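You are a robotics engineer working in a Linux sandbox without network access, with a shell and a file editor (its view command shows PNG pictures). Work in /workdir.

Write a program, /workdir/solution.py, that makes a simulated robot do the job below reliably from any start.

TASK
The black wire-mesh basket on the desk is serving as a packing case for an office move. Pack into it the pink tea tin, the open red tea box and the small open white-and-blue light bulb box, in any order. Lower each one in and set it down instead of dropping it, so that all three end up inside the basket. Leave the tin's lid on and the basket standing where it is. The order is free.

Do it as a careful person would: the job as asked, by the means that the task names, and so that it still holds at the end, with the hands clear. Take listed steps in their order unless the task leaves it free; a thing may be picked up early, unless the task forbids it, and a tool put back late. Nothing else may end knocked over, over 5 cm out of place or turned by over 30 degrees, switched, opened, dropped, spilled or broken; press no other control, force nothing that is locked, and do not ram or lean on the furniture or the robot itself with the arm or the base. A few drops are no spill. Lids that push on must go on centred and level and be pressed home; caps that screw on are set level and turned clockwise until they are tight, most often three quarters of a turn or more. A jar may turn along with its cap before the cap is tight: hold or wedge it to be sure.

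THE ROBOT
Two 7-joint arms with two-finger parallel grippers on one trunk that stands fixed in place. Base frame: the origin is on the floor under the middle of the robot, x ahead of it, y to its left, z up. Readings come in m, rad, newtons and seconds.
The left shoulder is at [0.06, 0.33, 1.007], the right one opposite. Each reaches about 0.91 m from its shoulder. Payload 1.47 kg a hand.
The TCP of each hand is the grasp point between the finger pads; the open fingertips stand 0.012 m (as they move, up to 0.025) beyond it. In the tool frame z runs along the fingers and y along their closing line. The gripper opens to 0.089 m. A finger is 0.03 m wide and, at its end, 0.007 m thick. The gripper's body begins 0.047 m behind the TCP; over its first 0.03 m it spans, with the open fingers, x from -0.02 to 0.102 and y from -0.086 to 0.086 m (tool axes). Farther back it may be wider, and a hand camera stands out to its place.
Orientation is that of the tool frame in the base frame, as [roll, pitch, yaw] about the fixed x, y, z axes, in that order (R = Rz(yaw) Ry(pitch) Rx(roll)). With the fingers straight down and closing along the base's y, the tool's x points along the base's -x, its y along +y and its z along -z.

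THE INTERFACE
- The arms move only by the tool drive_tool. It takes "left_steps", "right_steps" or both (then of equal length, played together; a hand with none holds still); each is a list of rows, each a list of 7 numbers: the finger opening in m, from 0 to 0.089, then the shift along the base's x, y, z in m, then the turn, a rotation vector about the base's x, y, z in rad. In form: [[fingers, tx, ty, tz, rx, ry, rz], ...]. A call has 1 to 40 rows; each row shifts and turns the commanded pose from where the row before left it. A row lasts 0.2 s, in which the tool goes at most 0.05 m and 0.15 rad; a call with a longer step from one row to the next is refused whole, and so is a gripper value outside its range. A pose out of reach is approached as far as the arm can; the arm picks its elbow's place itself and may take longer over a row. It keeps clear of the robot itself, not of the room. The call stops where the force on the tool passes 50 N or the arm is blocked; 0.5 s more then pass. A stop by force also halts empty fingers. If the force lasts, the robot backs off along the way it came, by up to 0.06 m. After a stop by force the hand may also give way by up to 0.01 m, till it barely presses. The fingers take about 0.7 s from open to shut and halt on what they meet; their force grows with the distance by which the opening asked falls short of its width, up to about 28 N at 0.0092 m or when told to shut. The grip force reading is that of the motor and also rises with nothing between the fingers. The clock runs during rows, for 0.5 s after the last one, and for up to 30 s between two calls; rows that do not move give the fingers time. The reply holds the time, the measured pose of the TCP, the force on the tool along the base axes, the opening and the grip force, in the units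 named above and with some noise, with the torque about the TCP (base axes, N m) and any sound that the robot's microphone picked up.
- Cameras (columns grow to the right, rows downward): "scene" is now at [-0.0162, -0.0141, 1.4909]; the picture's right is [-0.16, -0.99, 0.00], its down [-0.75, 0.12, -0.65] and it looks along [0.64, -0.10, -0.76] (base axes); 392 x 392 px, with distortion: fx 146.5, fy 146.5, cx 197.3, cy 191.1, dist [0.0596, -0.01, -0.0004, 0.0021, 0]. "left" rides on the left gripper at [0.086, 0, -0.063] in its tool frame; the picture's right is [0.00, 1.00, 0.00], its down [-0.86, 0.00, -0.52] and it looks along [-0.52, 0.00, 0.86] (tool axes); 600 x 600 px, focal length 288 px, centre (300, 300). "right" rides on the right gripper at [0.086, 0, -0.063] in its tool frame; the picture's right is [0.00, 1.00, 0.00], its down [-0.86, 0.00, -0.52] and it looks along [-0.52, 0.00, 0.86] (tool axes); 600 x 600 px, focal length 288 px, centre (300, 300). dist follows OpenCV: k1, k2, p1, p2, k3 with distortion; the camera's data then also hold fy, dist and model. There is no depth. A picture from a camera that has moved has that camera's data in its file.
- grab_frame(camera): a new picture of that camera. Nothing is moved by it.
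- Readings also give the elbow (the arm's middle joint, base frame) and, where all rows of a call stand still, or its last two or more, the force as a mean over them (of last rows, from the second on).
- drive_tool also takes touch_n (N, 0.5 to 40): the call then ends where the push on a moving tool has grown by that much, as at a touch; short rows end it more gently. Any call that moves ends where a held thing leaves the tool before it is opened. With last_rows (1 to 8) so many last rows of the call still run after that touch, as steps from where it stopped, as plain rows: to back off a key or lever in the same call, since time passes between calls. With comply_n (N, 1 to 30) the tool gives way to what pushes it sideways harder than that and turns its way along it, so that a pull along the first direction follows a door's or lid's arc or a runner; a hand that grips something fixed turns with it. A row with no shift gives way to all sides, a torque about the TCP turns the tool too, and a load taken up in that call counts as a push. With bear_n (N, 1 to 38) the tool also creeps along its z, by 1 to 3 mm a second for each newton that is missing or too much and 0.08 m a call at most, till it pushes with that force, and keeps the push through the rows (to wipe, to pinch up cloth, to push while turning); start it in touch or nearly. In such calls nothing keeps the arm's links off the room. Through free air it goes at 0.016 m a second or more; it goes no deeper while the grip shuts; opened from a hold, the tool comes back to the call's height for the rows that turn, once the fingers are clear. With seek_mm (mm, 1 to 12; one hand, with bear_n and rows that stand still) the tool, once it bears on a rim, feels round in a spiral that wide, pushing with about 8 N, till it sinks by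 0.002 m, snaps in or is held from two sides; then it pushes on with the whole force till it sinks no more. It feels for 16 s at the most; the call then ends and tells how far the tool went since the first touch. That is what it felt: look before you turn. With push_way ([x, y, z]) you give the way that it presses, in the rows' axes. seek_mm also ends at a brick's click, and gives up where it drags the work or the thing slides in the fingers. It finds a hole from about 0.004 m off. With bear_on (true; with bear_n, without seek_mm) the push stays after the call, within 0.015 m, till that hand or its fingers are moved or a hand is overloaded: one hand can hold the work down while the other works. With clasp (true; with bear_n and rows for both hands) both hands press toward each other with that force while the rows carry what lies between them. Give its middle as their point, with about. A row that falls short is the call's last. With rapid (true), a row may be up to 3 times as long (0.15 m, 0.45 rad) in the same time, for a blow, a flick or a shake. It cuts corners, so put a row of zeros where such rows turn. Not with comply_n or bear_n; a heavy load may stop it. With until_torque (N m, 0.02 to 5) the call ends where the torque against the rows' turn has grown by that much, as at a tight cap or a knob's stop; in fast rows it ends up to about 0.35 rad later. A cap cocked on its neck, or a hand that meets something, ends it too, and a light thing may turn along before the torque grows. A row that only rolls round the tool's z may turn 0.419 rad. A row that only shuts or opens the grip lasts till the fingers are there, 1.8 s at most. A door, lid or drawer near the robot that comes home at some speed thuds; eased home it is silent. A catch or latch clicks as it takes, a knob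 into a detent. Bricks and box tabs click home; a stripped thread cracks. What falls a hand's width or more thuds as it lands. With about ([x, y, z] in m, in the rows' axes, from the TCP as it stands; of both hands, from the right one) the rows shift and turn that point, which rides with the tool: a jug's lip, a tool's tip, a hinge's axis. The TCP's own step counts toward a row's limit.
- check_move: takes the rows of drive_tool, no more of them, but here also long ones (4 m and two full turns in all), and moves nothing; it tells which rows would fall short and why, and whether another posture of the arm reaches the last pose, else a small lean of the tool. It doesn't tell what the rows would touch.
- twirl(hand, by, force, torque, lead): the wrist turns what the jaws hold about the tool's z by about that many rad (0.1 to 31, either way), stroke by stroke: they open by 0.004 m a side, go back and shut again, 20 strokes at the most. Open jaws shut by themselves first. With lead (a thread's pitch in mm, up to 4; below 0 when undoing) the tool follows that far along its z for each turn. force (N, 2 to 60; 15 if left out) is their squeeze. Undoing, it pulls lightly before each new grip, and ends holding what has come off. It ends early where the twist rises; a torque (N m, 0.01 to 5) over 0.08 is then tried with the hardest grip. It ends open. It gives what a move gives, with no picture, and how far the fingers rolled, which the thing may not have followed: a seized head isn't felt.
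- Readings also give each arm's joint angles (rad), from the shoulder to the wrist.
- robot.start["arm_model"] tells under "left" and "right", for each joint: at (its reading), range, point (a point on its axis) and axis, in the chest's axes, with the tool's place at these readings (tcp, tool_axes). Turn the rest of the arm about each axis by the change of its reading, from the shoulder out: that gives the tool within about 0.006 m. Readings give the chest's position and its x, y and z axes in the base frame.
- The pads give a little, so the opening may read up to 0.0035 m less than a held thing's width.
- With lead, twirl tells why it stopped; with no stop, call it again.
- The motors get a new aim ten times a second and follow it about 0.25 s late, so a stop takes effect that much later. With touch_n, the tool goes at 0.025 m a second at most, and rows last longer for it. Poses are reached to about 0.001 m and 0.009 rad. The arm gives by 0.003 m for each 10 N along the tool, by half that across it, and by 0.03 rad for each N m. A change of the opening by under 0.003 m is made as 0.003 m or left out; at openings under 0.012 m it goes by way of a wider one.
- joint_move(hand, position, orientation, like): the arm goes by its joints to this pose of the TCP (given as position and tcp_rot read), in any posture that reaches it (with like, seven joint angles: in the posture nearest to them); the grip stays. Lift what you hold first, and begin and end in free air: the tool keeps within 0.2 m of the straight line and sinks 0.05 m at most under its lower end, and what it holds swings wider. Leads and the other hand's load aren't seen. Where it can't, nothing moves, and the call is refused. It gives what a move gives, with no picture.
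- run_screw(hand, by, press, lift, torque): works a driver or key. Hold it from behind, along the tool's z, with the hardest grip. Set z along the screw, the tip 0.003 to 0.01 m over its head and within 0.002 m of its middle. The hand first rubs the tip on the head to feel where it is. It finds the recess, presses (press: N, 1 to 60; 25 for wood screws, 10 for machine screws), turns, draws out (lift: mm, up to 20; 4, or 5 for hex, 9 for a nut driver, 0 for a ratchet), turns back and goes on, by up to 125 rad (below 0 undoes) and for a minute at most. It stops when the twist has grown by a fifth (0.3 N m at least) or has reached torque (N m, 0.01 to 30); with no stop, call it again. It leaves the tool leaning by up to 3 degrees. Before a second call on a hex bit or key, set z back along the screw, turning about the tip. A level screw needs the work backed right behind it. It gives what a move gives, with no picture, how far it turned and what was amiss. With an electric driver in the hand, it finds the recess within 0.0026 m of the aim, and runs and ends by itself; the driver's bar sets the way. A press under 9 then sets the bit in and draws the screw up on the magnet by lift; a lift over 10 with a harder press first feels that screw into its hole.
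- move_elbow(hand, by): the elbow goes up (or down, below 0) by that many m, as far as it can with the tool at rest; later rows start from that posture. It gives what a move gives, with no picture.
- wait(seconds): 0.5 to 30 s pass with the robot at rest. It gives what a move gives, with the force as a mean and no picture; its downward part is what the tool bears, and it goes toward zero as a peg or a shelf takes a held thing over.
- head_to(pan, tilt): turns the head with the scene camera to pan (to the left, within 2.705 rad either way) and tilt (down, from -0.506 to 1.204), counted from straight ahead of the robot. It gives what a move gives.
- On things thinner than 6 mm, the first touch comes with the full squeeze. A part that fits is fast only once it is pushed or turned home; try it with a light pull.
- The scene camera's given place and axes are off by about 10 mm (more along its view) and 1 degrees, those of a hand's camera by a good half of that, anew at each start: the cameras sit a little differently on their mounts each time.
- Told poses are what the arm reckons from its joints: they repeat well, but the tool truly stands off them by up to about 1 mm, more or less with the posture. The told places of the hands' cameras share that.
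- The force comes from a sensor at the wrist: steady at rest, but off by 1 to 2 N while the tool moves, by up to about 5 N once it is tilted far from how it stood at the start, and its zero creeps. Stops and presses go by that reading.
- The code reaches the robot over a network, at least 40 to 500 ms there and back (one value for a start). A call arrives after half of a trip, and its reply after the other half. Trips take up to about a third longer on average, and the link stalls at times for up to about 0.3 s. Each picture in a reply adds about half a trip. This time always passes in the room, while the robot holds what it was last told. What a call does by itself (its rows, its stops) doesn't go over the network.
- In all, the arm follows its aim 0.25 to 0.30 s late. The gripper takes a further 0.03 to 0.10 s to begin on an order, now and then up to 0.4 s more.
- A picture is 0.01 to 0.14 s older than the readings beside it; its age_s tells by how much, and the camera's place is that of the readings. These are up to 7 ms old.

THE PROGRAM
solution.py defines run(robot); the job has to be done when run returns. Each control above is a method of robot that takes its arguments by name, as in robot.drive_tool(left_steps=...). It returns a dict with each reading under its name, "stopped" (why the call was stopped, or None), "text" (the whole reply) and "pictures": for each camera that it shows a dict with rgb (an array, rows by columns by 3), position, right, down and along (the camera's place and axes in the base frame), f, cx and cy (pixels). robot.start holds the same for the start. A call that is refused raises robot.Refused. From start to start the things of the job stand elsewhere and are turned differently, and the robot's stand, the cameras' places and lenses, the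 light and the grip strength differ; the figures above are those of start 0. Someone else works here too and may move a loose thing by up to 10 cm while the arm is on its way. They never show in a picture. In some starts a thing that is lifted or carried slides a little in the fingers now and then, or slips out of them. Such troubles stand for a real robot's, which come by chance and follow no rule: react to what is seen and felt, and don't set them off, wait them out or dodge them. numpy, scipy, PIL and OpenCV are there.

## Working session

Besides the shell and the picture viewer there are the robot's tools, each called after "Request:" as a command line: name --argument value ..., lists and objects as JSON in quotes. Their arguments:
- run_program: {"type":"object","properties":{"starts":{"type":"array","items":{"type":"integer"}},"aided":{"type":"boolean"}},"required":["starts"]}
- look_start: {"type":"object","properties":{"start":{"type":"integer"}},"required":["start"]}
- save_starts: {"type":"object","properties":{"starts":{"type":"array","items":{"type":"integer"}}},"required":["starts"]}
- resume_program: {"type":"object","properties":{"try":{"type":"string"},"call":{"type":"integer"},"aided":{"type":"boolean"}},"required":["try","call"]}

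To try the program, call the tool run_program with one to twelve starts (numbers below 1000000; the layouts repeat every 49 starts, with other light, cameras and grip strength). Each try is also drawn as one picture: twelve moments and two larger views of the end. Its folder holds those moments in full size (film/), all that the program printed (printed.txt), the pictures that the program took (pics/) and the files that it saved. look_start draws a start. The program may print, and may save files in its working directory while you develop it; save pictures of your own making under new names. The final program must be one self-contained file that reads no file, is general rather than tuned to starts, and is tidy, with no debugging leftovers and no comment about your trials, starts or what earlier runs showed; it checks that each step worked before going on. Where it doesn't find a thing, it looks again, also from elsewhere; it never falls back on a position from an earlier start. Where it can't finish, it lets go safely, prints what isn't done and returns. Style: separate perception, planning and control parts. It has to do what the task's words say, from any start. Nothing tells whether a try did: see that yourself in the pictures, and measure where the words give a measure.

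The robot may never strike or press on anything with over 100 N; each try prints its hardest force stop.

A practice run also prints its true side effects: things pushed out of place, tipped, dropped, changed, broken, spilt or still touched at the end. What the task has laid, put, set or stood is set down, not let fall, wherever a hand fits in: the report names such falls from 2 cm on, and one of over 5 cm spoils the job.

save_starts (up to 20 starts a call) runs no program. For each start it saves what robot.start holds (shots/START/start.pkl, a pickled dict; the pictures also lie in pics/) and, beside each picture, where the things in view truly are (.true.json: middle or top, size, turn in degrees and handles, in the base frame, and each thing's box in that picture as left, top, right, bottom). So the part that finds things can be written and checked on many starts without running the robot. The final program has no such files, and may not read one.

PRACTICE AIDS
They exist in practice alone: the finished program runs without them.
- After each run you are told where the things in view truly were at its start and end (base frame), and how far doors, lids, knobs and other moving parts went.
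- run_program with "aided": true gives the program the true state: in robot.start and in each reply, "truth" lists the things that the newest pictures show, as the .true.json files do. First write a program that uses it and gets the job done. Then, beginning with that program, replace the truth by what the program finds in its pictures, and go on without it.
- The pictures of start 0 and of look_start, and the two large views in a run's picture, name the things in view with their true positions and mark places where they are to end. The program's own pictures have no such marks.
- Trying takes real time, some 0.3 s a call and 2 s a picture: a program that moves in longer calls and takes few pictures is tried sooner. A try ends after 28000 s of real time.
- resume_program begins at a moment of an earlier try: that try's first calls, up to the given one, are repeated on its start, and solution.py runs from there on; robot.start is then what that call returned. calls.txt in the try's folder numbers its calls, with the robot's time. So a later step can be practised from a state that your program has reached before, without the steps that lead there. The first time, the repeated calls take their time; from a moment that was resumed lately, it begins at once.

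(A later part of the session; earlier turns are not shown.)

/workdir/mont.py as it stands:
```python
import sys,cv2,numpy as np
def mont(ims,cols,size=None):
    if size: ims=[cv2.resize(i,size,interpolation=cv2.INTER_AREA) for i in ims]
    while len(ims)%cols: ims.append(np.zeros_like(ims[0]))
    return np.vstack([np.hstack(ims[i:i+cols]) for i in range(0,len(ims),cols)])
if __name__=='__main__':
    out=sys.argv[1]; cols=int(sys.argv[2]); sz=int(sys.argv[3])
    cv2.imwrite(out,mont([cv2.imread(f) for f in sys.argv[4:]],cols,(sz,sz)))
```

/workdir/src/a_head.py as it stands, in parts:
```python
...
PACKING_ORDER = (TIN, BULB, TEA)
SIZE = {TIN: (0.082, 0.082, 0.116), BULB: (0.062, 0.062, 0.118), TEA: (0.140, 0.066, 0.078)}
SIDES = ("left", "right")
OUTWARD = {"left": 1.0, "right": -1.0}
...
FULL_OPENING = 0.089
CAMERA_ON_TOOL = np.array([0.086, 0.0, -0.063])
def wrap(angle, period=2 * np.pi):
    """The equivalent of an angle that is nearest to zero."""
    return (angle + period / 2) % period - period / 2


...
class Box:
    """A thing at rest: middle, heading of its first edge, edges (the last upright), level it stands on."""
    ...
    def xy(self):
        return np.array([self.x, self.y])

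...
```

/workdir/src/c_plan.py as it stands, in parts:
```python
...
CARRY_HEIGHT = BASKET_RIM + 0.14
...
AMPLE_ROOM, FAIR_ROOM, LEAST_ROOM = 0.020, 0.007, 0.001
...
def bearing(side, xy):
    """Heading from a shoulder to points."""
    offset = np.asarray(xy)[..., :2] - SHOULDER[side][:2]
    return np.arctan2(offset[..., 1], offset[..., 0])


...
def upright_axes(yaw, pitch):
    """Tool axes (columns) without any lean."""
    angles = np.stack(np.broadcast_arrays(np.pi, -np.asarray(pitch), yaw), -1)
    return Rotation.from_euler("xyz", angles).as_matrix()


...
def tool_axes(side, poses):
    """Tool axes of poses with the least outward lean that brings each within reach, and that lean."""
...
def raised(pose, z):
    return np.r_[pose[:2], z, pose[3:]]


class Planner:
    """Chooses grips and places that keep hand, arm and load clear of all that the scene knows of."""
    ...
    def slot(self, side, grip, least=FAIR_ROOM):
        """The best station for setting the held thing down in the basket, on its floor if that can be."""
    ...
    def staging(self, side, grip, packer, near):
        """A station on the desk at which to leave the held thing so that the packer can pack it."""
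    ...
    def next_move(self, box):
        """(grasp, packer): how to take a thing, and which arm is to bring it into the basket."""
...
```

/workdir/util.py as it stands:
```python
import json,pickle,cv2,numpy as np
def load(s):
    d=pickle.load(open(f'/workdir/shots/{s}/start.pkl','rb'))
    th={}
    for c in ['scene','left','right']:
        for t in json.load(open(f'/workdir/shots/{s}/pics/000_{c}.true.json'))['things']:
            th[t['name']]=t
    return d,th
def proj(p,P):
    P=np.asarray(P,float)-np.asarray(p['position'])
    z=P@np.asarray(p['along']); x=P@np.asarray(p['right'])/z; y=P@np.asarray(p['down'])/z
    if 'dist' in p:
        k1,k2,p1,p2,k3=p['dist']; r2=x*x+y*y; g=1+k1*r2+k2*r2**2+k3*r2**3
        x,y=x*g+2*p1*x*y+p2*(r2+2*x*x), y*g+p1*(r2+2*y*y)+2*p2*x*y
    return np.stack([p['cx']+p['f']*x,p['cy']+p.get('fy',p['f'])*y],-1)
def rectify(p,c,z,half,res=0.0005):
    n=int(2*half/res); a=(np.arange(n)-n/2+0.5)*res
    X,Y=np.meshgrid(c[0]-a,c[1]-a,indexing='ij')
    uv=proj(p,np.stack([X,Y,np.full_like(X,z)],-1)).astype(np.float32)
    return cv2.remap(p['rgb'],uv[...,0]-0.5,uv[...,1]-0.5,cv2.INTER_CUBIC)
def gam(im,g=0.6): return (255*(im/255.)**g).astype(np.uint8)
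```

```bash
cd /workdir; df -h . | tail -1; cat > src/d_ctrl.py <<'E'

# =============================================================================
# Control
# =============================================================================

ROW_SHIFT, ROW_TURN, ROWS_PER_CALL = 0.045, 0.135, 40
GENTLE_SHIFT = 0.005
TOUCH_FORCE = 3.5


class Setback(Exception):
    """A step did not work out; the job looks again and carries on."""


class Hand:
    """One arm with its gripper and camera."""

    def __init__(self, robot, side):
        self.robot, self.side = robot, side
        self.reading = robot.start
        self.opening = FULL_OPENING
        yaw = np.arctan2(self.axes[1, 0], self.axes[0, 0])
        way = np.sign(robot.start["arm_model"][side]["axis"][6][2])
        wound = bearing(side, self.position) + way * self.read("joint angles")[6]
        self.pose = np.r_[self.position, wound + wrap(yaw - wound), 0.0]

    def read(self, what):
        return self.reading[f"{self.side}_{what}"]

    @property
    def position(self):
        return np.array(self.read("position"))

    @property
    def axes(self):
        return Rotation.from_euler("xyz", self.read("tcp_rot")).as_matrix()

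    @property
    def gap(self):
        return self.read("finger_gap")

    def drive(self, rows, **options):
        rows = [[float(self.opening), *map(float, row)] for row in rows]
        self.reading = self.robot.drive_tool(**{f"{self.side}_steps": rows}, **options)
        return self.reading["stopped"] is None

    def sample_path(self, waypoints, shift):
        """Poses from here through the waypoints, near enough to each other to be rows."""
        poses, start = [], np.r_[self.position, self.pose[3:]]
        for end in waypoints:
            count = int(np.linalg.norm(end[:3] - start[:3]) / shift) + 1
            while True:
                leg = np.linspace(start, end, count + 1)
                axes = Rotation.from_matrix(tool_axes(self.side, leg)[0])
                if (axes[1:] * axes[:-1].inv()).magnitude().max() < ROW_TURN:
                    break
                count += 1 + count // 8
            poses.extend(leg[1:])
            start = end
        return np.array(poses)

    def move(self, *waypoints, shift=ROW_SHIFT, touch=None):
        """Goes through the waypoints; tells whether it got to the last without being stopped."""
        poses = self.sample_path([np.array(w, float) for w in waypoints], shift)
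        axes = Rotation.from_matrix(tool_axes(self.side, poses)[0])
        places = np.vstack([self.position, poses[:, :3]])
        turns = Rotation.concatenate([Rotation.from_matrix([self.axes]), axes])
        rows = []
        for row in np.c_[np.diff(places, axis=0), (turns[1:] * turns[:-1].inv()).as_rotvec()]:
            parts = int(np.linalg.norm(row[3:]) / 0.145) + 1
            rows += [row / parts] * parts
        options = {"touch_n": touch} if touch else {}
        for first in range(0, len(rows), ROWS_PER_CALL):
            if not self.drive(rows[first:first + ROWS_PER_CALL], **options):
                off = (np.linalg.norm(poses[:, :3] - self.position, axis=1)
                       + 0.1 * (axes * Rotation.from_matrix(self.axes).inv()).magnitude())
                self.pose = np.r_[self.position, poses[np.argmin(off), 3:]]
                return False
        self.pose = poses[-1]
        return np.linalg.norm(self.position - self.pose[:3]) < 0.01

    def feel_down(self, z):
        """Lowers the hand slowly toward a height; tells whether it met something first."""
        return not self.move(raised(self.pose, z), shift=GENTLE_SHIFT, touch=TOUCH_FORCE)

    def set_fingers(self, opening):
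        self.opening = opening
        self.drive([np.zeros(6)] * 3)
        if opening > 0 and self.gap < opening - 0.003:
            self.drive([np.zeros(6)] * 3)

    def snapshot(self):
        self.reading = self.robot.grab_frame(camera=self.side)
        return self.reading


def camera_pose(place, yaw, pitch):
    """The hand's pose that has its camera at a place."""
    return np.r_[place - upright_axes(yaw, pitch) @ CAMERA_ON_TOOL, yaw, pitch]

E
cat > src/dev.py <<'E'


# ---- development recorder
import pickle, traceback
class Recorder:
    def __init__(s, robot):
        s.r = robot; s.start = robot.start; s.Refused = robot.Refused; s.log = [('start', {}, s.strip(robot.start))]; s.last = robot.start
    def strip(s, r):
        r = dict(r)
        if 'pictures' in r: r['pictures'] = {c: {k: v for k, v in p.items() if k != 'rgb'} for c, p in r['pictures'].items()}
        return r
    def __getattr__(s, n):
        def f(**k):
            r = getattr(s.r, n)(**k); s.log.append((n, k, s.strip(r)))
            if 'truth' in r and n == 'grab_frame': s.last = r
            if r.get('stopped') and 'changed by as much' not in r['stopped']: print('   STOP', r['time'], r['stopped'])
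            if 'sound' in r or 'heard' in r.get('text', ''): print('   SOUND', r['time'], r.get('sound'))
            return r
        return f
_run = run
def run(robot):
    rec = Recorder(robot)
    try: _run(rec)
    finally: pickle.dump(rec.log, open('log.pkl', 'wb'))
E
cat > src/e_stub.py <<'E'
SURVEY = (((0.45, 0.40, 1.32), -1.2, 0.30), ((0.52, 0.15, 1.32), -0.3, 0.55),
          ((0.42, 0.33, 1.30), 0.0, 0.80), ((0.52, 0.50, 1.28), 1.0, 0.35))
class Cl:
    def dip(s,p):
        return np.maximum(0,np.minimum(0.94-p[...,2],0.07-np.linalg.norm(p[...,:2]-s.flask,axis=-1)))*3
    def is_bare(s,xy): return np.ones(len(xy),bool)
class Scene:
    def __init__(s): s.boxes={};s.clutter=Cl();s.clutter.flask=np.array([0.7,-0.62]);s.tilt={}
    def in_basket(s,b): return np.linalg.norm(b.xy-s.basket)<0.11
    def update(s,r,tag=''):
        for t in r['truth']:
            n=t['name']
            if n=='waste paper basket': s.basket=np.array(t['centre'][:2])
            if n=='coffee flask': s.clutter.flask=np.array(t['centre'][:2])
            if n in SIZE:
                s.boxes[n]=Box(*t['centre'][:2],np.radians(t['yaw']),SIZE[n],t['foot_top_z'][0]);s.tilt[n]=t['tilt']
        if tag: print('  ',tag,r['time'],[(t['name'][-6:],t['centre'],t['yaw'],t['tilt']) for t in r['truth'] if t['name'] in list(SIZE)+['lid','waste paper basket']])
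def run(robot):
    hands={s:Hand(robot,s) for s in SIDES};sc=Scene();sc.update(robot.start)
    def park(h):
        o=OUTWARD[h.side];h.move(raised(h.pose,max(h.pose[2],CARRY_HEIGHT)),[0.30,0.47*o,1.22,0.3*o,0.2])
    for side in ('right','left'):
        h=hands[side];o=OUTWARD[side]
        h.move(np.r_[h.pose[0],h.pose[1]+0.08*o,h.pose[2:]])
        for (x,y,z),yaw,pitch in SURVEY:
            h.move(camera_pose([x,y*o,z],yaw*o,pitch));sc.update(h.snapshot())
        park(h)
    def inhand(h,n,tag):
        r=h.snapshot();sc.update(r);t=[t for t in r['truth'] if t['name']==n]
        print('  ',tag,r['time'],'gap',h.gap,'F',h.read('wrist_force'),h.read('wrist_torque'),'rel',np.round(h.axes.T@(np.array(t[0]['centre'])-h.position),4) if t else None,t and t[0]['tilt'],'lean',round(np.degrees(np.arccos(-h.axes[2,2]))))
    cur=None
    for n in PACKING_ORDER:
        for attempt in range(5):
            box=sc.boxes[n]
            if sc.in_basket(box): break
            if sc.tilt[n]>20: print('lying',n);break
            g,packer=Planner(sc,n).next_move(box)
            if g is None: print('no plan');break
            h=hands[g.side]
            if cur is not None and cur is not h: park(cur)
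            cur=h
            print(n,'attempt',attempt,g.side,packer,np.round(g.pose,3),round(g.room,3))
            h.opening=FULL_OPENING
            h.move(raised(h.pose,max(h.pose[2],CARRY_HEIGHT)),raised(g.pose,CARRY_HEIGHT),raised(g.pose,box.top+0.11))
            def moved(tag):
                sc.update(h.snapshot());d=np.linalg.norm(sc.boxes[n].xy-box.xy)
                if d>0.002: print('   MOVED at',tag,h.reading['time'],round(d,3));return True
            if moved('hover'): continue
            h.move(raised(g.pose,box.top+0.035),shift=0.025)
            if moved('pre'): continue
            if h.feel_down(g.pose[2]): print('   touched',h.position);moved('touch');continue
            if moved('grasp'): continue
            h.set_fingers(0.0);inhand(h,n,'closed')
            try:
                def chk(tag):
                    if h.gap<0.05: raise Setback(tag)
                h.move(raised(g.pose,CARRY_HEIGHT),shift=0.035);chk('lift');inhand(h,n,'lifted')
                pl=Planner(sc,n)
                s=(pl.slot(g.side,g.grip) or pl.slot(g.side,g.grip,LEAST_ROOM)) if packer==g.side else pl.staging(g.side,g.grip,packer or g.side,box.xy)
                h.move(raised(s.pose,CARRY_HEIGHT),shift=0.035);chk('carry');inhand(h,n,'over')
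                if packer!=g.side: h.move(raised(s.pose,s.pose[2]+0.05),shift=0.03);chk('lower')
                t=h.feel_down(s.pose[2]-0.008);print('   down',t,np.round(h.position-s.pose[:3],4),'room',round(s.room,3));chk('down');inhand(h,n,'down')
            except Setback as e:
                print('   LOST',e,h.reading['time'],h.position,h.reading['text'][-300:])
                h.set_fingers(FULL_OPENING);sc.update(h.snapshot(),'lost')
                h.move(raised(h.pose,max(h.pose[2],CARRY_HEIGHT)));xy=h.pose[:2]
                for dy in (-0.12,0.12):
                    c=np.r_[min(xy[0],0.55),xy[1]+dy,1.3];h.move(camera_pose(c,bearing(h.side,c),0.55));sc.update(h.snapshot(),'search')
                continue
            h.set_fingers(s.grip.release_opening)
            h.move(raised(h.pose,h.pose[2]+0.04),shift=0.015);h.move(raised(s.pose,CARRY_HEIGHT if packer==g.side else s.box.top+0.15));sc.update(h.snapshot(),'placed')
    c=np.r_[sc.basket,1.28];cur.move(raised(cur.pose,CARRY_HEIGHT),camera_pose(c,bearing(cur.side,c),0.55));sc.update(cur.snapshot(),'final');park(cur)
E
cat src/a_head.py src/c_plan.py src/d_ctrl.py src/e_stub.py src/dev.py > solution.py; python3 -c "import solution"
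```

```text
/dev/vda        252G  1.6G   80G   2% /
```

Request:
run_program --starts '[1,2,3,4,10,26]' --aided true

```text
start 1: the program crashed; ended at 5 s after 3 calls; force stops 0; side effects: none; picture: runs/005_start1/film.png
truly, at the start (base frame, m): tea tin middle [0.687, -0.078, 0.806], turned -39.0 degrees; waste paper basket middle [0.553, 0.233, 0.895], turned 122.0 degrees; tea box middle [0.542, -0.279, 0.789], turned 69.0 degrees; light bulb box middle [0.514, 0.538, 0.809], turned -66.0 degrees
truly, at the end (base frame, m): tea tin middle [0.687, -0.078, 0.806], turned -39.0 degrees; waste paper basket middle [0.553, 0.233, 0.895], turned 122.0 degrees; tea box middle [0.542, -0.279, 0.789], turned 69.0 degrees; light bulb box middle [0.514, 0.538, 0.809], turned -66.0 degrees
Traceback (most recent call last):
  File "solution.py", line 593, in run
    try: _run(rec)
         ~~~~^^^^^
  File "solution.py", line 524, in run
    h.move(camera_pose([x,y*o,z],yaw*o,pitch));sc.update(h.snapshot())
    ~~~~~~^^^^^^^^^^^^^^^^^^^^^^^^^^^^^^^^^^^^
  File "solution.py", line 462, in move
    poses = self.sample_path([np.array(w, float) for w in waypoints], shift)
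  File "solution.py", line 447, in sample_path
    poses, start = [], np.r_[self.position, self.pose[3:]]
                             ^^^^^^^^^^^^^
  File "solution.py", line 430, in position
    return np.array(self.read("position"))
                    ~~~~~~~~~^^^^^^^^^^^^
  File "solution.py", line 426, in read
    return self.reading[f"{self.side}_{what}"]
           ~~~~~~~~~~~~^^^^^^^^^^^^^^^^^^^^^^^
KeyError: 'right_position'

start 2: the program crashed; ended at 5 s after 3 calls; force stops 0; side effects: none; picture: runs/005_start2/film.png
truly, at the start (base frame, m): tea tin middle [0.694, -0.38, 0.806], turned -117.0 degrees; waste paper basket middle [0.642, -0.129, 0.895], turned 82.0 degrees; tea box middle [0.553, -0.465, 0.789], turned -96.0 degrees; light bulb box middle [0.552, 0.118, 0.809], turned -41.0 degrees
truly, at the end (base frame, m): tea tin middle [0.694, -0.38, 0.806], turned -117.0 degrees; waste paper basket middle [0.642, -0.129, 0.895], turned 82.0 degrees; tea box middle [0.553, -0.465, 0.789], turned -96.0 degrees; light bulb box middle [0.552, 0.118, 0.809], turned -41.0 degrees
Traceback (most recent call last):
  File "solution.py", line 593, in run
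    try: _run(rec)
         ~~~~^^^^^
  File "solution.py", line 524, in run
    h.move(camera_pose([x,y*o,z],yaw*o,pitch));sc.update(h.snapshot())
    ~~~~~~^^^^^^^^^^^^^^^^^^^^^^^^^^^^^^^^^^^^
  File "solution.py", line 462, in move
    poses = self.sample_path([np.array(w, float) for w in waypoints], shift)
  File "solution.py", line 447, in sample_path
    poses, start = [], np.r_[self.position, self.pose[3:]]
                             ^^^^^^^^^^^^^
  File "solution.py", line 430, in position
    return np.array(self.read("position"))
                    ~~~~~~~~~^^^^^^^^^^^^
  File "solution.py", line 426, in read
    return self.reading[f"{self.side}_{what}"]
           ~~~~~~~~~~~~^^^^^^^^^^^^^^^^^^^^^^^
KeyError: 'right_position'

start 3: the program crashed; ended at 5 s after 3 calls; force stops 0; side effects: none; picture: runs/005_start3/film.png
truly, at the start (base frame, m): tea tin middle [0.6, -0.397, 0.806], turned -39.0 degrees; waste paper basket middle [0.571, 0.043, 0.895], turned -27.0 degrees; tea box middle [0.455, -0.318, 0.789], turned -17.0 degrees; light bulb box middle [0.484, 0.359, 0.809], turned 108.0 degrees
truly, at the end (base frame, m): tea tin middle [0.6, -0.397, 0.806], turned -39.0 degrees; waste paper basket middle [0.571, 0.043, 0.895], turned -27.0 degrees; tea box middle [0.455, -0.318, 0.789], turned -17.0 degrees; light bulb box middle [0.484, 0.359, 0.809], turned 108.0 degrees; lid middle [0.6, -0.397, 0.857], turned -39.0 degrees
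Traceback (most recent call last):
  File "solution.py", line 593, in run
    try: _run(rec)
         ~~~~^^^^^
  File "solution.py", line 524, in run
    h.move(camera_pose([x,y*o,z],yaw*o,pitch));sc.update(h.snapshot())
    ~~~~~~^^^^^^^^^^^^^^^^^^^^^^^^^^^^^^^^^^^^
  File "solution.py", line 462, in move
    poses = self.sample_path([np.array(w, float) for w in waypoints], shift)
  File "solution.py", line 447, in sample_path
    poses, start = [], np.r_[self.position, self.pose[3:]]
                             ^^^^^^^^^^^^^
  File "solution.py", line 430, in position
    return np.array(self.read("position"))
                    ~~~~~~~~~^^^^^^^^^^^^
  File "solution.py", line 426, in read
    return self.reading[f"{self.side}_{what}"]
           ~~~~~~~~~~~~^^^^^^^^^^^^^^^^^^^^^^^
KeyError: 'right_position'

start 4: the program crashed; ended at 6 s after 3 calls; force stops 0; side effects: none; picture: runs/005_start4/film.png
truly, at the start (base frame, m): tea tin middle [0.554, -0.411, 0.806], turned -165.0 degrees; waste paper basket middle [0.543, -0.193, 0.895], turned 167.0 degrees; tea box middle [0.486, -0.532, 0.789], turned -27.0 degrees; light bulb box middle [0.56, 0.211, 0.809], turned 68.0 degrees
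truly, at the end (base frame, m): tea tin middle [0.554, -0.411, 0.806], turned -165.0 degrees; waste paper basket middle [0.543, -0.193, 0.895], turned 167.0 degrees; tea box middle [0.486, -0.532, 0.789], turned -27.0 degrees; light bulb box middle [0.56, 0.211, 0.809], turned 68.0 degrees; lid middle [0.554, -0.411, 0.857], turned -165.0 degrees
Traceback (most recent call last):
  File "solution.py", line 593, in run
    try: _run(rec)
         ~~~~^^^^^
  File "solution.py", line 524, in run
    h.move(camera_pose([x,y*o,z],yaw*o,pitch));sc.update(h.snapshot())
    ~~~~~~^^^^^^^^^^^^^^^^^^^^^^^^^^^^^^^^^^^^
  File "solution.py", line 462, in move
    poses = self.sample_path([np.array(w, float) for w in waypoints], shift)
  File "solution.py", line 447, in sample_path
    poses, start = [], np.r_[self.position, self.pose[3:]]
                             ^^^^^^^^^^^^^
  File "solution.py", line 430, in position
    return np.array(self.read("position"))
                    ~~~~~~~~~^^^^^^^^^^^^
  File "solution.py", line 426, in read
    return self.reading[f"{self.side}_{what}"]
           ~~~~~~~~~~~~^^^^^^^^^^^^^^^^^^^^^^^
KeyError: 'right_position'

start 10: the program crashed; ended at 5 s after 3 calls; force stops 0; side effects: none; picture: runs/005_start10/film.png
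truly, at the start (base frame, m): tea tin middle [0.689, -0.203, 0.806], turned -45.0 degrees; waste paper basket middle [0.688, 0.162, 0.895], turned 1.0 degrees; tea box middle [0.517, -0.193, 0.789], turned 88.0 degrees; light bulb box middle [0.477, 0.234, 0.809], turned 77.0 degrees
truly, at the end (base frame, m): tea tin middle [0.689, -0.203, 0.806], turned -45.0 degrees; waste paper basket middle [0.688, 0.162, 0.895], turned 1.0 degrees; tea box middle [0.517, -0.193, 0.789], turned 88.0 degrees; light bulb box middle [0.477, 0.234, 0.809], turned 77.0 degrees
Traceback (most recent call last):
  File "solution.py", line 593, in run
    try: _run(rec)
         ~~~~^^^^^
  File "solution.py", line 524, in run
    h.move(camera_pose([x,y*o,z],yaw*o,pitch));sc.update(h.snapshot())
    ~~~~~~^^^^^^^^^^^^^^^^^^^^^^^^^^^^^^^^^^^^
  File "solution.py", line 462, in move
    poses = self.sample_path([np.array(w, float) for w in waypoints], shift)
  File "solution.py", line 447, in sample_path
    poses, start = [], np.r_[self.position, self.pose[3:]]
                             ^^^^^^^^^^^^^
  File "solution.py", line 430, in position
    return np.array(self.read("position"))
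                    ~~~~~~~~~^^^^^^^^^^^^
  File "solution.py", line 426, in read
    return self.reading[f"{self.side}_{what}"]
           ~~~~~~~~~~~~^^^^^^^^^^^^^^^^^^^^^^^
KeyError: 'right_position'

start 26: the program crashed; ended at 5 s after 3 calls; force stops 0; side effects: none; picture: runs/005_start26/film.png
truly, at the start (base frame, m): tea tin middle [0.643, -0.524, 0.806], turned -50.0 degrees; waste paper basket middle [0.633, -0.16, 0.895], turned 3.0 degrees; tea box middle [0.501, -0.488, 0.789], turned 59.0 degrees; light bulb box middle [0.514, 0.026, 0.809], turned -77.0 degrees
truly, at the end (base frame, m): tea tin middle [0.643, -0.524, 0.806], turned -50.0 degrees; waste paper basket middle [0.633, -0.16, 0.895], turned 3.0 degrees; tea box middle [0.501, -0.488, 0.789], turned 59.0 degrees; light bulb box middle [0.514, 0.026, 0.809], turned -77.0 degrees; lid middle [0.643, -0.524, 0.857], turned -50.0 degrees
Traceback (most recent call last):
  File "solution.py", line 593, in run
    try: _run(rec)
         ~~~~^^^^^
  File "solution.py", line 524, in run
    h.move(camera_pose([x,y*o,z],yaw*o,pitch));sc.update(h.snapshot())
    ~~~~~~^^^^^^^^^^^^^^^^^^^^^^^^^^^^^^^^^^^^
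  File "solution.py", line 462, in move
    poses = self.sample_path([np.array(w, float) for w in waypoints], shift)
  File "solution.py", line 447, in sample_path
    poses, start = [], np.r_[self.position, self.pose[3:]]
                             ^^^^^^^^^^^^^
  File "solution.py", line 430, in position
    return np.array(self.read("position"))
                    ~~~~~~~~~^^^^^^^^^^^^
  File "solution.py", line 426, in read
    return self.reading[f"{self.side}_{what}"]
           ~~~~~~~~~~~~^^^^^^^^^^^^^^^^^^^^^^^
KeyError: 'right_position'
```

```bash
cd /workdir; python3 - <<'E'
s=open('src/d_ctrl.py').read()
s=s.replace('''        self.reading = self.robot.grab_frame(camera=self.side)
        return self.reading
''','''        return self.robot.grab_frame(camera=self.side)
''')
open('src/d_ctrl.py','w').write(s)
s=open('src/e_stub.py').read()
s=s.replace("r['time']","r.get('time')").replace("tag,r.get('time'),'gap'","tag,h.reading['time'],'gap'")
open('src/e_stub.py','w').write(s)
s=open('src/dev.py').read()
s=s.replace("r['time']","r.get('time')").replace('''    try: _run(rec)
    finally: pickle.dump(rec.log, open('log.pkl', 'wb'))
''','''    import contextlib
    try:
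        with open('dev.txt', 'w', buffering=1) as f, contextlib.redirect_stdout(f): _run(rec)
    except Exception: print(traceback.format_exc()[-700:])
    finally: pickle.dump(rec.log, open('log.pkl', 'wb'))
''')
open('src/dev.py','w').write(s)
import pickle
log=pickle.load(open('runs/005_start1/log.pkl','rb'));print(log[-1][2].keys())
E
cat > mock0.py <<'E'
import numpy as np,os,sys
from scipy.spatial.transform import Rotation as Rot
from util import load
class Mock:
    Refused=RuntimeError
    def __init__(s,st):
        s.start,th=load(st);s.start['truth']=list(th.values());s.r={k:v for k,v in s.start.items() if k!='pictures'}
    def drive_tool(s,left_steps=None,right_steps=None,**k):
        r=dict(s.r)
        for h,rows in (('left',left_steps),('right',right_steps)):
            if not rows:continue
            assert len(rows)<=40
            p=np.array(r[h+'_position']);R=Rot.from_euler('xyz',r[h+'_tcp_rot'])
            for w in rows:
                assert np.linalg.norm(w[1:4])<=0.05 and np.linalg.norm(w[4:])<=0.15 and 0<=w[0]<=0.089
                p=p+w[1:4];R=Rot.from_rotvec(w[4:])*R
                r['time']+=0.2
            r[h+'_position']=list(p);r[h+'_tcp_rot']=list(R.as_euler('xyz'));r[h+'_finger_gap']=max(w[0],0.06)
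        s.r=r;return r
    def grab_frame(s,camera): return {'truth':s.start['truth'],'pictures':{}}
import solution
os.chdir('/tmp');solution.run(Mock(1));print(open('dev.txt').read()[-600:])
E
cat src/a_head.py src/c_plan.py src/d_ctrl.py src/e_stub.py src/dev.py > solution.py; python3 mock0.py
```

```text
dict_keys(['stopped', 'text', 'taken', 'truth', 'pictures'])
 line 550, in run
    h.set_fingers(0.0);inhand(h,n,'closed')
                       ~~~~~~^^^^^^^^^^^^^^
  File "/workdir/solution.py", line 527, in inhand
    print('  ',tag,h.reading['time'],'gap',h.gap,'F',h.read('wrist_force'),h.read('wrist_torque'),'rel',np.round(h.axes.T@(np.array(t[0]['centre'])-h.position),4) if t else None,t and t[0]['tilt'],'lean',round(np.degrees(np.arccos(-h.axes[2,2]))))
                                                                                                                                                                                                            ~~~~~^^^^^^^^^^^^^^^^^^^^^^^^^^^^^^^^^^^^^
ValueError: cannot convert float NaN to integer

tea tin attempt 0 right left [ 0.695 -0.084  0.852 -0.681  0.   ] 0.082

/workdir/solution.py:527: RuntimeWarning: invalid value encountered in arccos
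  print('  ',tag,h.reading['time'],'gap',h.gap,'F',h.read('wrist_force'),h.read('wrist_torque'),'rel',np.round(h.axes.T@(np.array(t[0]['centre'])-h.position),4) if t else None,t and t[0]['tilt'],'lean',round(np.degrees(np.arccos(-h.axes[2,2]))))
```

```bash
cd /workdir; sed -i 's/np.arccos(-h.axes\[2,2\])/np.arccos(min(1,-h.axes[2,2]))/' src/e_stub.py; cat src/a_head.py src/c_plan.py src/d_ctrl.py src/e_stub.py src/dev.py > solution.py; python3 mock0.py | tail -3
```

```text
no plan
   final None [('ea tin', [0.687, -0.078, 0.806], -39.0, 0), ('basket', [0.553, 0.233, 0.895], 122.0, 0), ('ea box', [0.542, -0.279, 0.789], 69.0, 0), ('lb box', [0.514, 0.538, 0.809], -66.0, 0)]
```

Request:
run_program --starts '[1,2,3,4,10,26]' --aided true

```text
start 1: the program ran to its end; ended at 221 s after 121 calls; force stops 0; side effects: none; picture: runs/006_start1/film.png
truly, at the start (base frame, m): tea tin middle [0.687, -0.078, 0.806], turned -39.0 degrees; waste paper basket middle [0.553, 0.233, 0.895], turned 122.0 degrees; tea box middle [0.542, -0.279, 0.789], turned 69.0 degrees; light bulb box middle [0.514, 0.538, 0.809], turned -66.0 degrees
truly, at the end (base frame, m): tea tin middle [0.559, 0.198, 0.81], turned 79.0 degrees; waste paper basket middle [0.553, 0.233, 0.895], turned 122.0 degrees; tea box middle [0.556, 0.218, 0.912], turned 79.0 degrees; light bulb box middle [0.561, 0.282, 0.813], turned 81.0 degrees
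truly, parts that move: touchpad slides from 0 (shut) to 1 (open) mm: -0 at the start, -0 to -0 on the way, -0 at the end; space bar slides from 0 (shut) to 1 (open) mm: -0 at the start, -0 to -0 on the way, -0 at the end; main mouse button slides from 0 (shut) to 1 (open) mm: -0 at the start, -0 to -0 on the way, -0 at the end; scroll wheel turns from 0 (shut) to 360 (open) degrees: -0 at the start, -0 to -0 on the way, -0 at the end; laptop lid turns from 0 (shut) to 108 (open) degrees: 107.5 at the start, 107.5 to 107.5 on the way, 107.5 at the end; menu mouse button slides from 0 (shut) to 1 (open) mm: -0 at the start, -0 to -0 on the way, -0 at the end; control key slides from 0 (shut) to 1 (open) mm: -0 at the start, -0 to -0 on the way, -0 at the end; function key slides from 0 (shut) to 1 (open) mm: -0 at the start, -0 to -0 on the way, -0 at the end

start 2: the program ran to its end; ended at 174 s after 96 calls; force stops 0; side effects: none; picture: runs/006_start2/film.png
truly, at the start (base frame, m): tea tin middle [0.694, -0.38, 0.806], turned -117.0 degrees; waste paper basket middle [0.642, -0.129, 0.895], turned 82.0 degrees; tea box middle [0.553, -0.465, 0.789], turned -96.0 degrees; light bulb box middle [0.552, 0.118, 0.809], turned -41.0 degrees
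truly, at the end (base frame, m): tea tin middle [0.62, -0.102, 0.81], turned 130.0 degrees; waste paper basket middle [0.642, -0.129, 0.895], turned 82.0 degrees; tea box middle [0.632, -0.116, 0.912], turned -50.0 degrees; light bulb box middle [0.675, -0.169, 0.813], turned -52.0 degrees
truly, parts that move: menu mouse button slides from 0 (shut) to 1 (open) mm: -0 at the start, -0 to -0 on the way, -0 at the end; main mouse button slides from 0 (shut) to 1 (open) mm: -0 at the start, -0 to -0 on the way, -0 at the end; monitor screen turns from 0 (shut) to 20 (open) degrees: -0.1 at the start, -0.1 to -0.1 on the way, -0.1 at the end; touchpad slides from 0 (shut) to 1 (open) mm: -0 at the start, -0 to -0 on the way, -0 at the end; right arrow key slides from 0 (shut) to 1 (open) mm: -0 at the start, -0 to -0 on the way, -0 at the end; down arrow key slides from 0 (shut) to 1 (open) mm: -0 at the start, -0 to -0 on the way, -0 at the end; left arrow key slides from 0 (shut) to 1 (open) mm: -0 at the start, -0 to -0 on the way, -0 at the end; end key slides from 0 (shut) to 1 (open) mm: -0 at the start, -0 to -0 on the way, -0 at the end

start 3: the program ran to its end; ended at 150 s after 82 calls; force stops 0; side effects: none; picture: runs/006_start3/film.png
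truly, at the start (base frame, m): tea tin middle [0.6, -0.397, 0.806], turned -39.0 degrees; waste paper basket middle [0.571, 0.043, 0.895], turned -27.0 degrees; tea box middle [0.455, -0.318, 0.789], turned -17.0 degrees; light bulb box middle [0.484, 0.359, 0.809], turned 108.0 degrees
truly, at the end (base frame, m): tea tin middle [0.543, 0.021, 0.81], turned 40.0 degrees; waste paper basket middle [0.571, 0.043, 0.895], turned -27.0 degrees; tea box middle [0.559, 0.034, 0.912], turned 40.0 degrees; light bulb box middle [0.613, 0.075, 0.813], turned 38.0 degrees
truly, parts that move: menu mouse button slides from 0 (shut) to 1 (open) mm: -0 at the start, -0 to -0 on the way, -0 at the end; scroll wheel turns from 0 (shut) to 360 (open) degrees: -0 at the start, -0 to -0 on the way, -0 at the end; main mouse button slides from 0 (shut) to 1 (open) mm: -0 at the start, -0 to -0 on the way, -0 at the end; monitor screen turns from 0 (shut) to 20 (open) degrees: -0.1 at the start, -0.1 to -0.1 on the way, -0.1 at the end; touchpad slides from 0 (shut) to 1 (open) mm: -0 at the start, -0 to -0 on the way, -0 at the end; space bar slides from 0 (shut) to 1 (open) mm: -0 at the start, -0 to -0 on the way, -0 at the end; second alt key slides from 0 (shut) to 1 (open) mm: -0 at the start, -0 to -0 on the way, -0 at the end; left arrow key slides from 0 (shut) to 1 (open) mm: -0 at the start, -0 to -0 on the way, -0 at the end

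start 4: the program ran to its end; ended at 211 s after 105 calls; force stops 0; side effects: none; picture: runs/006_start4/film.png
truly, at the start (base frame, m): tea tin middle [0.554, -0.411, 0.806], turned -165.0 degrees; waste paper basket middle [0.543, -0.193, 0.895], turned 167.0 degrees; tea box middle [0.486, -0.532, 0.789], turned -27.0 degrees; light bulb box middle [0.56, 0.211, 0.809], turned 68.0 degrees
truly, at the end (base frame, m): tea tin middle [0.529, -0.162, 0.81], turned -153.0 degrees; waste paper basket middle [0.543, -0.193, 0.895], turned 167.0 degrees; tea box middle [0.536, -0.181, 0.912], turned -63.0 degrees; light bulb box middle [0.564, -0.242, 0.813], turned 26.0 degrees
truly, parts that move: menu mouse button slides from 0 (shut) to 1 (open) mm: -0 at the start, -0 to -0 on the way, -0 at the end; scroll wheel turns from 0 (shut) to 360 (open) degrees: -0 at the start, -0 to -0 on the way, -0 at the end; main mouse button slides from 0 (shut) to 1 (open) mm: -0 at the start, -0 to -0 on the way, -0 at the end; touchpad slides from 0 (shut) to 1 (open) mm: -0 at the start, -0 to -0 on the way, -0 at the end; right arrow key slides from 0 (shut) to 1 (open) mm: -0 at the start, -0 to -0 on the way, -0 at the end; down arrow key slides from 0 (shut) to 1 (open) mm: -0 at the start, -0 to -0 on the way, -0 at the end; left arrow key slides from 0 (shut) to 1 (open) mm: -0 at the start, -0 to -0 on the way, -0 at the end; end key slides from 0 (shut) to 1 (open) mm: -0 at the start, -0 to -0 on the way, -0 at the end

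start 10: the program ran to its end; ended at 174 s after 101 calls; force stops 0; side effects: none; picture: runs/006_start10/film.png
truly, at the start (base frame, m): tea tin middle [0.689, -0.203, 0.806], turned -45.0 degrees; waste paper basket middle [0.688, 0.162, 0.895], turned 1.0 degrees; tea box middle [0.517, -0.193, 0.789], turned 88.0 degrees; light bulb box middle [0.477, 0.234, 0.809], turned 77.0 degrees
truly, at the end (base frame, m): tea tin middle [0.684, 0.198, 0.81], turned 96.0 degrees; waste paper basket middle [0.688, 0.162, 0.895], turned 1.0 degrees; tea box middle [0.686, 0.177, 0.909], turned 96.0 degrees; light bulb box middle [0.543, 0.27, 0.809], turned 77.0 degrees
truly, parts that move: main mouse button slides from 0 (shut) to 1 (open) mm: -0 at the start, -0 to -0 on the way, -0 at the end; scroll wheel turns from 0 (shut) to 360 (open) degrees: -0 at the start, -0 to -0 on the way, -0 at the end; menu mouse button slides from 0 (shut) to 1 (open) mm: -0 at the start, -0 to -0 on the way, -0 at the end; touchpad slides from 0 (shut) to 1 (open) mm: -0 at the start, -0 to -0 on the way, -0 at the end; alt key slides from 0 (shut) to 1 (open) mm: -0 at the start, -0 to -0 on the way, -0 at the end; shift key slides from 0 (shut) to 1 (open) mm: -0 at the start, -0 to -0 on the way, -0 at the end; letter z key slides from 0 (shut) to 1 (open) mm: -0 at the start, -0 to -0 on the way, -0 at the end; letter x key slides from 0 (shut) to 1 (open) mm: -0 at the start, -0 to -0 on the way, -0 at the end

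start 26: the program ran to its end; ended at 160 s after 80 calls; force stops 0; side effects: none; picture: runs/006_start26/film.png
truly, at the start (base frame, m): tea tin middle [0.643, -0.524, 0.806], turned -50.0 degrees; waste paper basket middle [0.633, -0.16, 0.895], turned 3.0 degrees; tea box middle [0.501, -0.488, 0.789], turned 59.0 degrees; light bulb box middle [0.514, 0.026, 0.809], turned -77.0 degrees
truly, at the end (base frame, m): tea tin middle [0.617, -0.128, 0.81], turned 117.0 degrees; waste paper basket middle [0.633, -0.16, 0.895], turned 3.0 degrees; tea box middle [0.628, -0.146, 0.912], turned -63.0 degrees; light bulb box middle [0.653, -0.205, 0.813], turned -67.0 degrees
truly, parts that move: menu mouse button slides from 0 (shut) to 1 (open) mm: -0 at the start, -0 to -0 on the way, -0 at the end; scroll wheel turns from 0 (shut) to 360 (open) degrees: -0 at the start, -0 to -0 on the way, -0 at the end; main mouse button slides from 0 (shut) to 1 (open) mm: -0 at the start, -0 to -0 on the way, -0 at the end; monitor screen turns from 0 (shut) to 20 (open) degrees: -0.1 at the start, -0.1 to -0.1 on the way, -0.1 at the end; night mode button slides from 0 (shut) to 1 (open) mm: -0 at the start, -0 to -0 on the way, -0 at the end; monitor power button slides from 0 (shut) to 1 (open) mm: -0 at the start, -0 to -0 on the way, -0 at the end; right arrow key slides from 0 (shut) to 1 (open) mm: -0 at the start, -0 to -0 on the way, -0 at the end; down arrow key slides from 0 (shut) to 1 (open) mm: -0 at the start, -0 to -0 on the way, -0 at the end
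```

```bash
cd /workdir; for s in 1 2 3 4 10 26; do echo == $s; grep -v -e placed -e final runs/006_start$s/dev.txt | sed -e 's/ \[[-0-9., ]*\] rel/ rel/' | grep -v -e closed | cut -c1-170 | awk '/lifted|over|down [0-9]/{printf "%s;", $0; next} {print ""; printf "%s", $0}' | sed -e 's/gap [0-9.]* F \[[^]]*\]//g; s/  */ /g'; echo; done
```

```text
== 1

tea tin attempt 0 right left [ 0.695 -0.084 0.852 -0.681 0. ] 0.082 lifted 44.5 rel [-0.0093 0. 0.0443] 23 lean 23; over 46.5 rel [-0.0096 0.0001 0.047 ] 0 lean 0;
 down True [-0.0002 0.0011 0.0008] room 0.082 down 52.4 rel [-0.0104 0.0007 0.0458] 0 lean 0;
tea tin attempt 1 left left [ 0.527 -0.047 0.852 -0.855 0. ] 0.082 lifted 75.0 rel [-0.0103 0.0033 0.0568] 9 lean 9; over 79.7 rel [-0.0105 0.0037 0.0568] 4 lean 0;
 down True [-0.0004 0.0007 0.0123] room 0.016 down 94.1 rel [-0.0107 0.0035 0.0563] 3 lean 0;
light bulb box attempt 0 left left [0.51 0.547 0.854 1.99 0. ] 0.084 lifted 113.3 rel [-0.0094 -0.0001 0.0557] 2 lean 0; over 120.0 rel [-0.0094 -0.0006 0.0557] 2 lean 0;
 down True [-0.0007 -0.0006 0.0107] room 0.014 down 134.3 rel [-0.0096 -0.0007 0.0557] 2 lean 0;
tea box attempt 0 right left [ 0.546 -0.27 0.808 1.204 0. ] 0.038 lifted 158.3 rel [-0.0094 0.0005 0.0196] 0 lean 0; over 162.4 rel [-0.0089 0. 0.0248] 2 lean 0;
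 down True [ 0.0008 -0.0008 0.0078] room 0.038 down 168.3 rel [-0.0096 0.0001 0.0248] 1 lean 0;
tea box attempt 1 left left [ 0.487 -0.089 0.808 -0.925 0. ] 0.038 lifted 193.0 rel [-0.0102 -0.0003 0.0224] 10 lean 9; over 197.7 rel [-0.0098 0.0006 0.0257] 3 lean 0;
 down True [0.0001 0.0007 0.0159] room 0.018 down 209.2 rel [-0.0098 0.0003 0.0339] 3 lean 0;
== 2

tea tin attempt 0 right right [ 0.699 -0.371 0.852 1.1 0. ] 0.036 lifted 43.9 rel [-0.0105 0.0011 0.0453] 16 lean 16; over 48.1 rel [-0.0099 -0.0002 0.0448] 10 lean 10;
 down True [ 0. 0.0002 -0.0009] room 0.016 down 62.9 rel [-0.0085 -0.0005 0.0451] 0 lean 0;
light bulb box attempt 0 right right [0.544 0.125 0.854 2.426 0. ] 0.084 lifted 84.3 rel [-0.0118 0.0002 0.0445] 21 lean 21; over 86.9 rel [-0.0116 -0.0003 0.0454] 15 lean 15;
 down True [-0.0001 0.0003 -0.001 ] room 0.013 down 101.7 rel [-0.011 0.0005 0.045 ] 0 lean 0;
tea box attempt 0 right right [ 0.552 -0.475 0.808 -1.676 0. ] 0.038
 STOP 126.3 stopped in row 9 (right hand): the held thing left the tool; the commanded pose is now the measured one
 SOUND 126.3 None
 LOST lift 126.3 [ 0.5516 -0.475 1.0815] rn about the tool's z of: [1.745, -4.363]
chest position: [-0.0001, -0.0, 1.0068]
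chest axes: [[1.0, 0.0, -0.0001], [0.0, 1.0, 0.0], [0.0001, 0.0, 1.0]]
head pan, tilt: [-0.157, 0.775]
heard: thud
stopped in row 9 (right hand): the held thing left the tool; the commanded pose is now the measured one
 lost None [('ea tin', [0.62, -0.102, 0.81], 130.0, 0), ('basket', [0.642, -0.129, 0.895], 82.0, 0), ('ea box', [0.561, -0.467, 0.789], -94.0, 0), ('lb box', [0.675, -0
 search None [('ea tin', [0.62, -0.102, 0.81], 130.0, 0), ('basket', [0.642, -0.129, 0.895], 82.0, 0), ('ea box', [0.561, -0.467, 0.789], -94.0, 0), ('lb box', [0.675, 
 search None [('ea tin', [0.62, -0.102, 0.81], 130.0, 0), ('basket', [0.642, -0.129, 0.895], 82.0, 0), ('ea box', [0.561, -0.467, 0.789], -94.0, 0), ('lb box', [0.675, 
tea box attempt 1 right right [ 0.56 -0.477 0.808 -1.641 0. ] 0.038 lifted 148.9 rel [-0.0101 -0.0001 0.0187] 0 lean 0; over 151.9 rel [-0.0102 -0.0008 0.0192] 12 lean 12;
 down True [0. 0.0014 0.003 ] room 0.02 down 163.6 rel [-0.0096 0.0002 0.019 ] 0 lean 0;
== 3

tea tin attempt 0 right right [ 0.608 -0.403 0.852 -0.681 0. ] 0.052 lifted 41.0 rel [-0.0093 -0.0009 0.0452] 1 lean 1; over 44.5 rel [-0.0104 -0.002 0.0457] 11 lean 11;
 down True [-0. 0.0003 -0.0008] room 0.016 down 59.6 rel [-0.01 -0.0005 0.0452] 0 lean 0;
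light bulb box attempt 0 left left [ 0.487 0.349 0.854 -1.257 0. ] 0.084 lifted 82.0 rel [-0.0104 0.0001 0.0446] 1 lean 0; over 85.1 rel [-0.011 -0.0001 0.0445] 9 lean 10;
 down True [ 0.0009 -0.0002 -0.0009] room 0.014 down 99.8 rel [-0.0109 -0.0003 0.0451] 0 lean 0;
tea box attempt 0 right right [ 0.465 -0.321 0.808 -0.297 0. ] 0.038 lifted 123.3 rel [-0.0089 -0.0001 0.0193] 1 lean 0; over 126.3 rel [-0.0096 -0.0007 0.0194] 14 lean 14;
 down True [0.0006 0.0007 0.0039] room 0.02 down 138.3 rel [-0.0087 0.0002 0.0199] 1 lean 0;
== 4

tea tin attempt 0 right right [ 0.557 -0.421 0.852 -1.309 0. ] 0.043 lifted 48.2 rel [-0.0091 0.0001 0.0458] 1 lean 0; over 51.1 rel [-0.01 0.0002 0.0461] 0 lean 0;
 down True [ 0.0007 -0.0002 -0.0004] room 0.016 down 66.7 rel [-0.009 0.0001 0.0456] 0 lean 0;
light bulb box attempt 0 left right [0.564 0.22 0.854 1.187 0. ] 0.084
 MOVED at pre 82.3 0.083
light bulb box attempt 1 left right [0.641 0.247 0.854 1.222 0. ] 0.084 lifted 98.2 rel [-0.0097 -0.0003 0.0448] 7 lean 7; over 101.3 rel [-0.008 -0.0002 0.0503] 3 lean 0;
 down True [0.0001 0.0006 0.0061] room 0.084 down 107.6 rel [-0.0094 -0.0003 0.0502] 2 lean 0;
light bulb box attempt 2 right right [0.474 0.089 0.854 2.478 0. ] 0.084 lifted 136.4 rel [-0.0093 -0.001 0.0486] 7 lean 7; over 139.8 rel [-0.011 -0.0006 0.0546] 2 lean 0;
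 down True [-0.0011 0.0013 0.0097] room 0.013 down 154.9 rel [-0.0106 -0.001 0.0547] 2 lean 0;
tea box attempt 0 right right [ 0.495 -0.537 0.808 -0.471 0. ] 0.038 lifted 179.4 rel [-0.0101 0.0003 0.0194] 1 lean 0; over 183.9 rel [-0.0093 0.0002 0.024 ] 2 lean 0;
 down True [-0.0006 -0.0001 0.0073] room 0.019 down 197.0 rel [-0.0097 0. 0.0243] 2 lean 0;
== 10

tea tin attempt 0 right left [ 0.696 -0.21 0.852 -0.785 0. ] 0.082 lifted 44.0 rel [-0.01 -0.0001 0.0461] 17 lean 17; over 48.6 rel [-0.0104 0.0001 0.047 ] 0 lean 0;
 down True [0.0006 0.0001 0.0011] room 0.052 down 54.3 rel [-0.0101 0.0004 0.0461] 0 lean 0;
tea tin attempt 1 left left [ 0.462 0.009 0.852 -1.501 0. ] 0.064 lifted 76.6 rel [-0.0101 0.0001 0.0438] 1 lean 0; over 79.1 rel [-0.0107 0.0002 0.0444] 16 lean 16;
 down True [ 0.0003 -0. -0.0017] room 0.016 down 94.0 rel [-0.0103 0.0005 0.0443] 0 lean 0;
light bulb box attempt 0 left left [ 0.479 0.244 0.854 1.344 -0.25 ] 0.009
 MOVED at pre 108.6 0.071
no plan
tea box attempt 0 left left [ 0.517 -0.183 0.808 1.536 0. ] 0.038
 STOP 125.0 stopped in row 11 (left hand): the held thing left the tool; the commanded pose is now the measured one
 SOUND 125.0 None
 LOST lift 125.0 [ 0.5178 -0.183 1.1664] bout the tool's z of: [5.76, -0.698]
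chest position: [-0.0, 0.0003, 1.0071]
chest axes: [[1.0, 0.0, 0.0], [0.0, 1.0, -0.0001], [0.0, 0.0001, 1.0]]
head pan, tilt: [-0.033, 0.799]
heard: thud, thud
stopped in row 11 (left hand): the held thing left the tool; the commanded pose is now the measured one
 lost None [('ea tin', [0.684, 0.198, 0.81], 96.0, 0), ('basket', [0.688, 0.162, 0.895], 1.0, 0), ('ea box', [0.541, -0.208, 0.789], 84.0, 0), ('lb box', [0.543, 0.27, 
 search None [('ea tin', [0.684, 0.198, 0.81], 96.0, 0), ('basket', [0.688, 0.162, 0.895], 1.0, 0), ('ea box', [0.541, -0.208, 0.789], 84.0, 0), ('lb box', [0.543, 0.27
 search None [('ea tin', [0.684, 0.198, 0.81], 96.0, 0), ('basket', [0.688, 0.162, 0.895], 1.0, 0), ('ea box', [0.541, -0.208, 0.789], 84.0, 0), ('lb box', [0.543, 0.27
tea box attempt 1 left left [ 0.54 -0.218 0.808 -1.676 0.25 ] 0.035 lifted 148.3 rel [-0.0137 -0.0004 0.0152] 23 lean 34; over 151.6 rel [-0.0159 0.0004 0.0215] 14 lean 22;
 down True [-0.0003 0.0006 0.0077] room 0.02 down 163.4 rel [-0.0152 0. 0.0206] 2 lean 14;
== 26

tea tin attempt 0 right right [ 0.637 -0.516 0.852 2.269 0. ] 0.062 lifted 46.8 rel [-0.0093 0.0006 0.0457] 11 lean 11; over 53.3 rel [-0.0099 0.0004 0.0463] 8 lean 8;
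 down True [-0.0005 0.0001 -0.0015] room 0.016 down 68.7 rel [-0.0095 -0.0008 0.0445] 0 lean 0;
light bulb box attempt 0 right right [0.512 0.036 0.854 1.798 0. ] 0.052 lifted 91.1 rel [-0.0104 0.0004 0.0475] 5 lean 6; over 93.8 rel [-0.0109 -0.0002 0.0465] 10 lean 10;
 down True [0.0002 0.0006 0.0165] room 0.013 down 108.1 rel [-0.0099 0.0008 0.0605] 3 lean 0;
tea box attempt 0 right right [ 0.506 -0.479 0.808 1.03 0. ] 0.038 lifted 130.4 rel [-0.0097 0.0007 0.0266] 3 lean 0; over 135.3 rel [-0.01 -0.0001 0.0263] 10 lean 9;
 down True [0.0009 0.0001 0.0115] room 0.02 down 147.2 rel [-0.0099 -0.001 0.0284] 3 lean 0;
```

```bash
cd /workdir; cat > runs.py <<'E'
import pickle,glob,cv2,numpy as np
def shots(run):
    """list of dicts: side, pic (with rgb), reading, truth"""
    log=pickle.load(open(f'/workdir/runs/{run}/log.pkl','rb'))
    files=[f for f in sorted(glob.glob(f'/workdir/runs/{run}/pics/*.png')) if not f.split('/')[-1].startswith('000')]
    out=[];last=log[0][2]
    for n,k,r in log:
        if n=='grab_frame':
            f=files[len(out)];assert k['camera'] in f
            pic=dict(r['pictures'][k['camera']]);pic['rgb']=cv2.imread(f)[...,::-1].copy()
            out.append(dict(side=k['camera'],pic=pic,reading=last,truth={t['name']:t for t in r.get('truth',[])},file=f))
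        elif 'time' in r: last=r
    return out
E
python3 - <<'E'
from runs import *
from mont import mont
S=shots('006_start3')
print(len(S))
cv2.imwrite('viz/a.png',mont([S[i]['pic']['rgb'][...,::-1] for i in (8,9,10,13,14,15,16,17,18,21,22,23,24,25,29,31)],4,(400,400)))
E
```

```text
33
```

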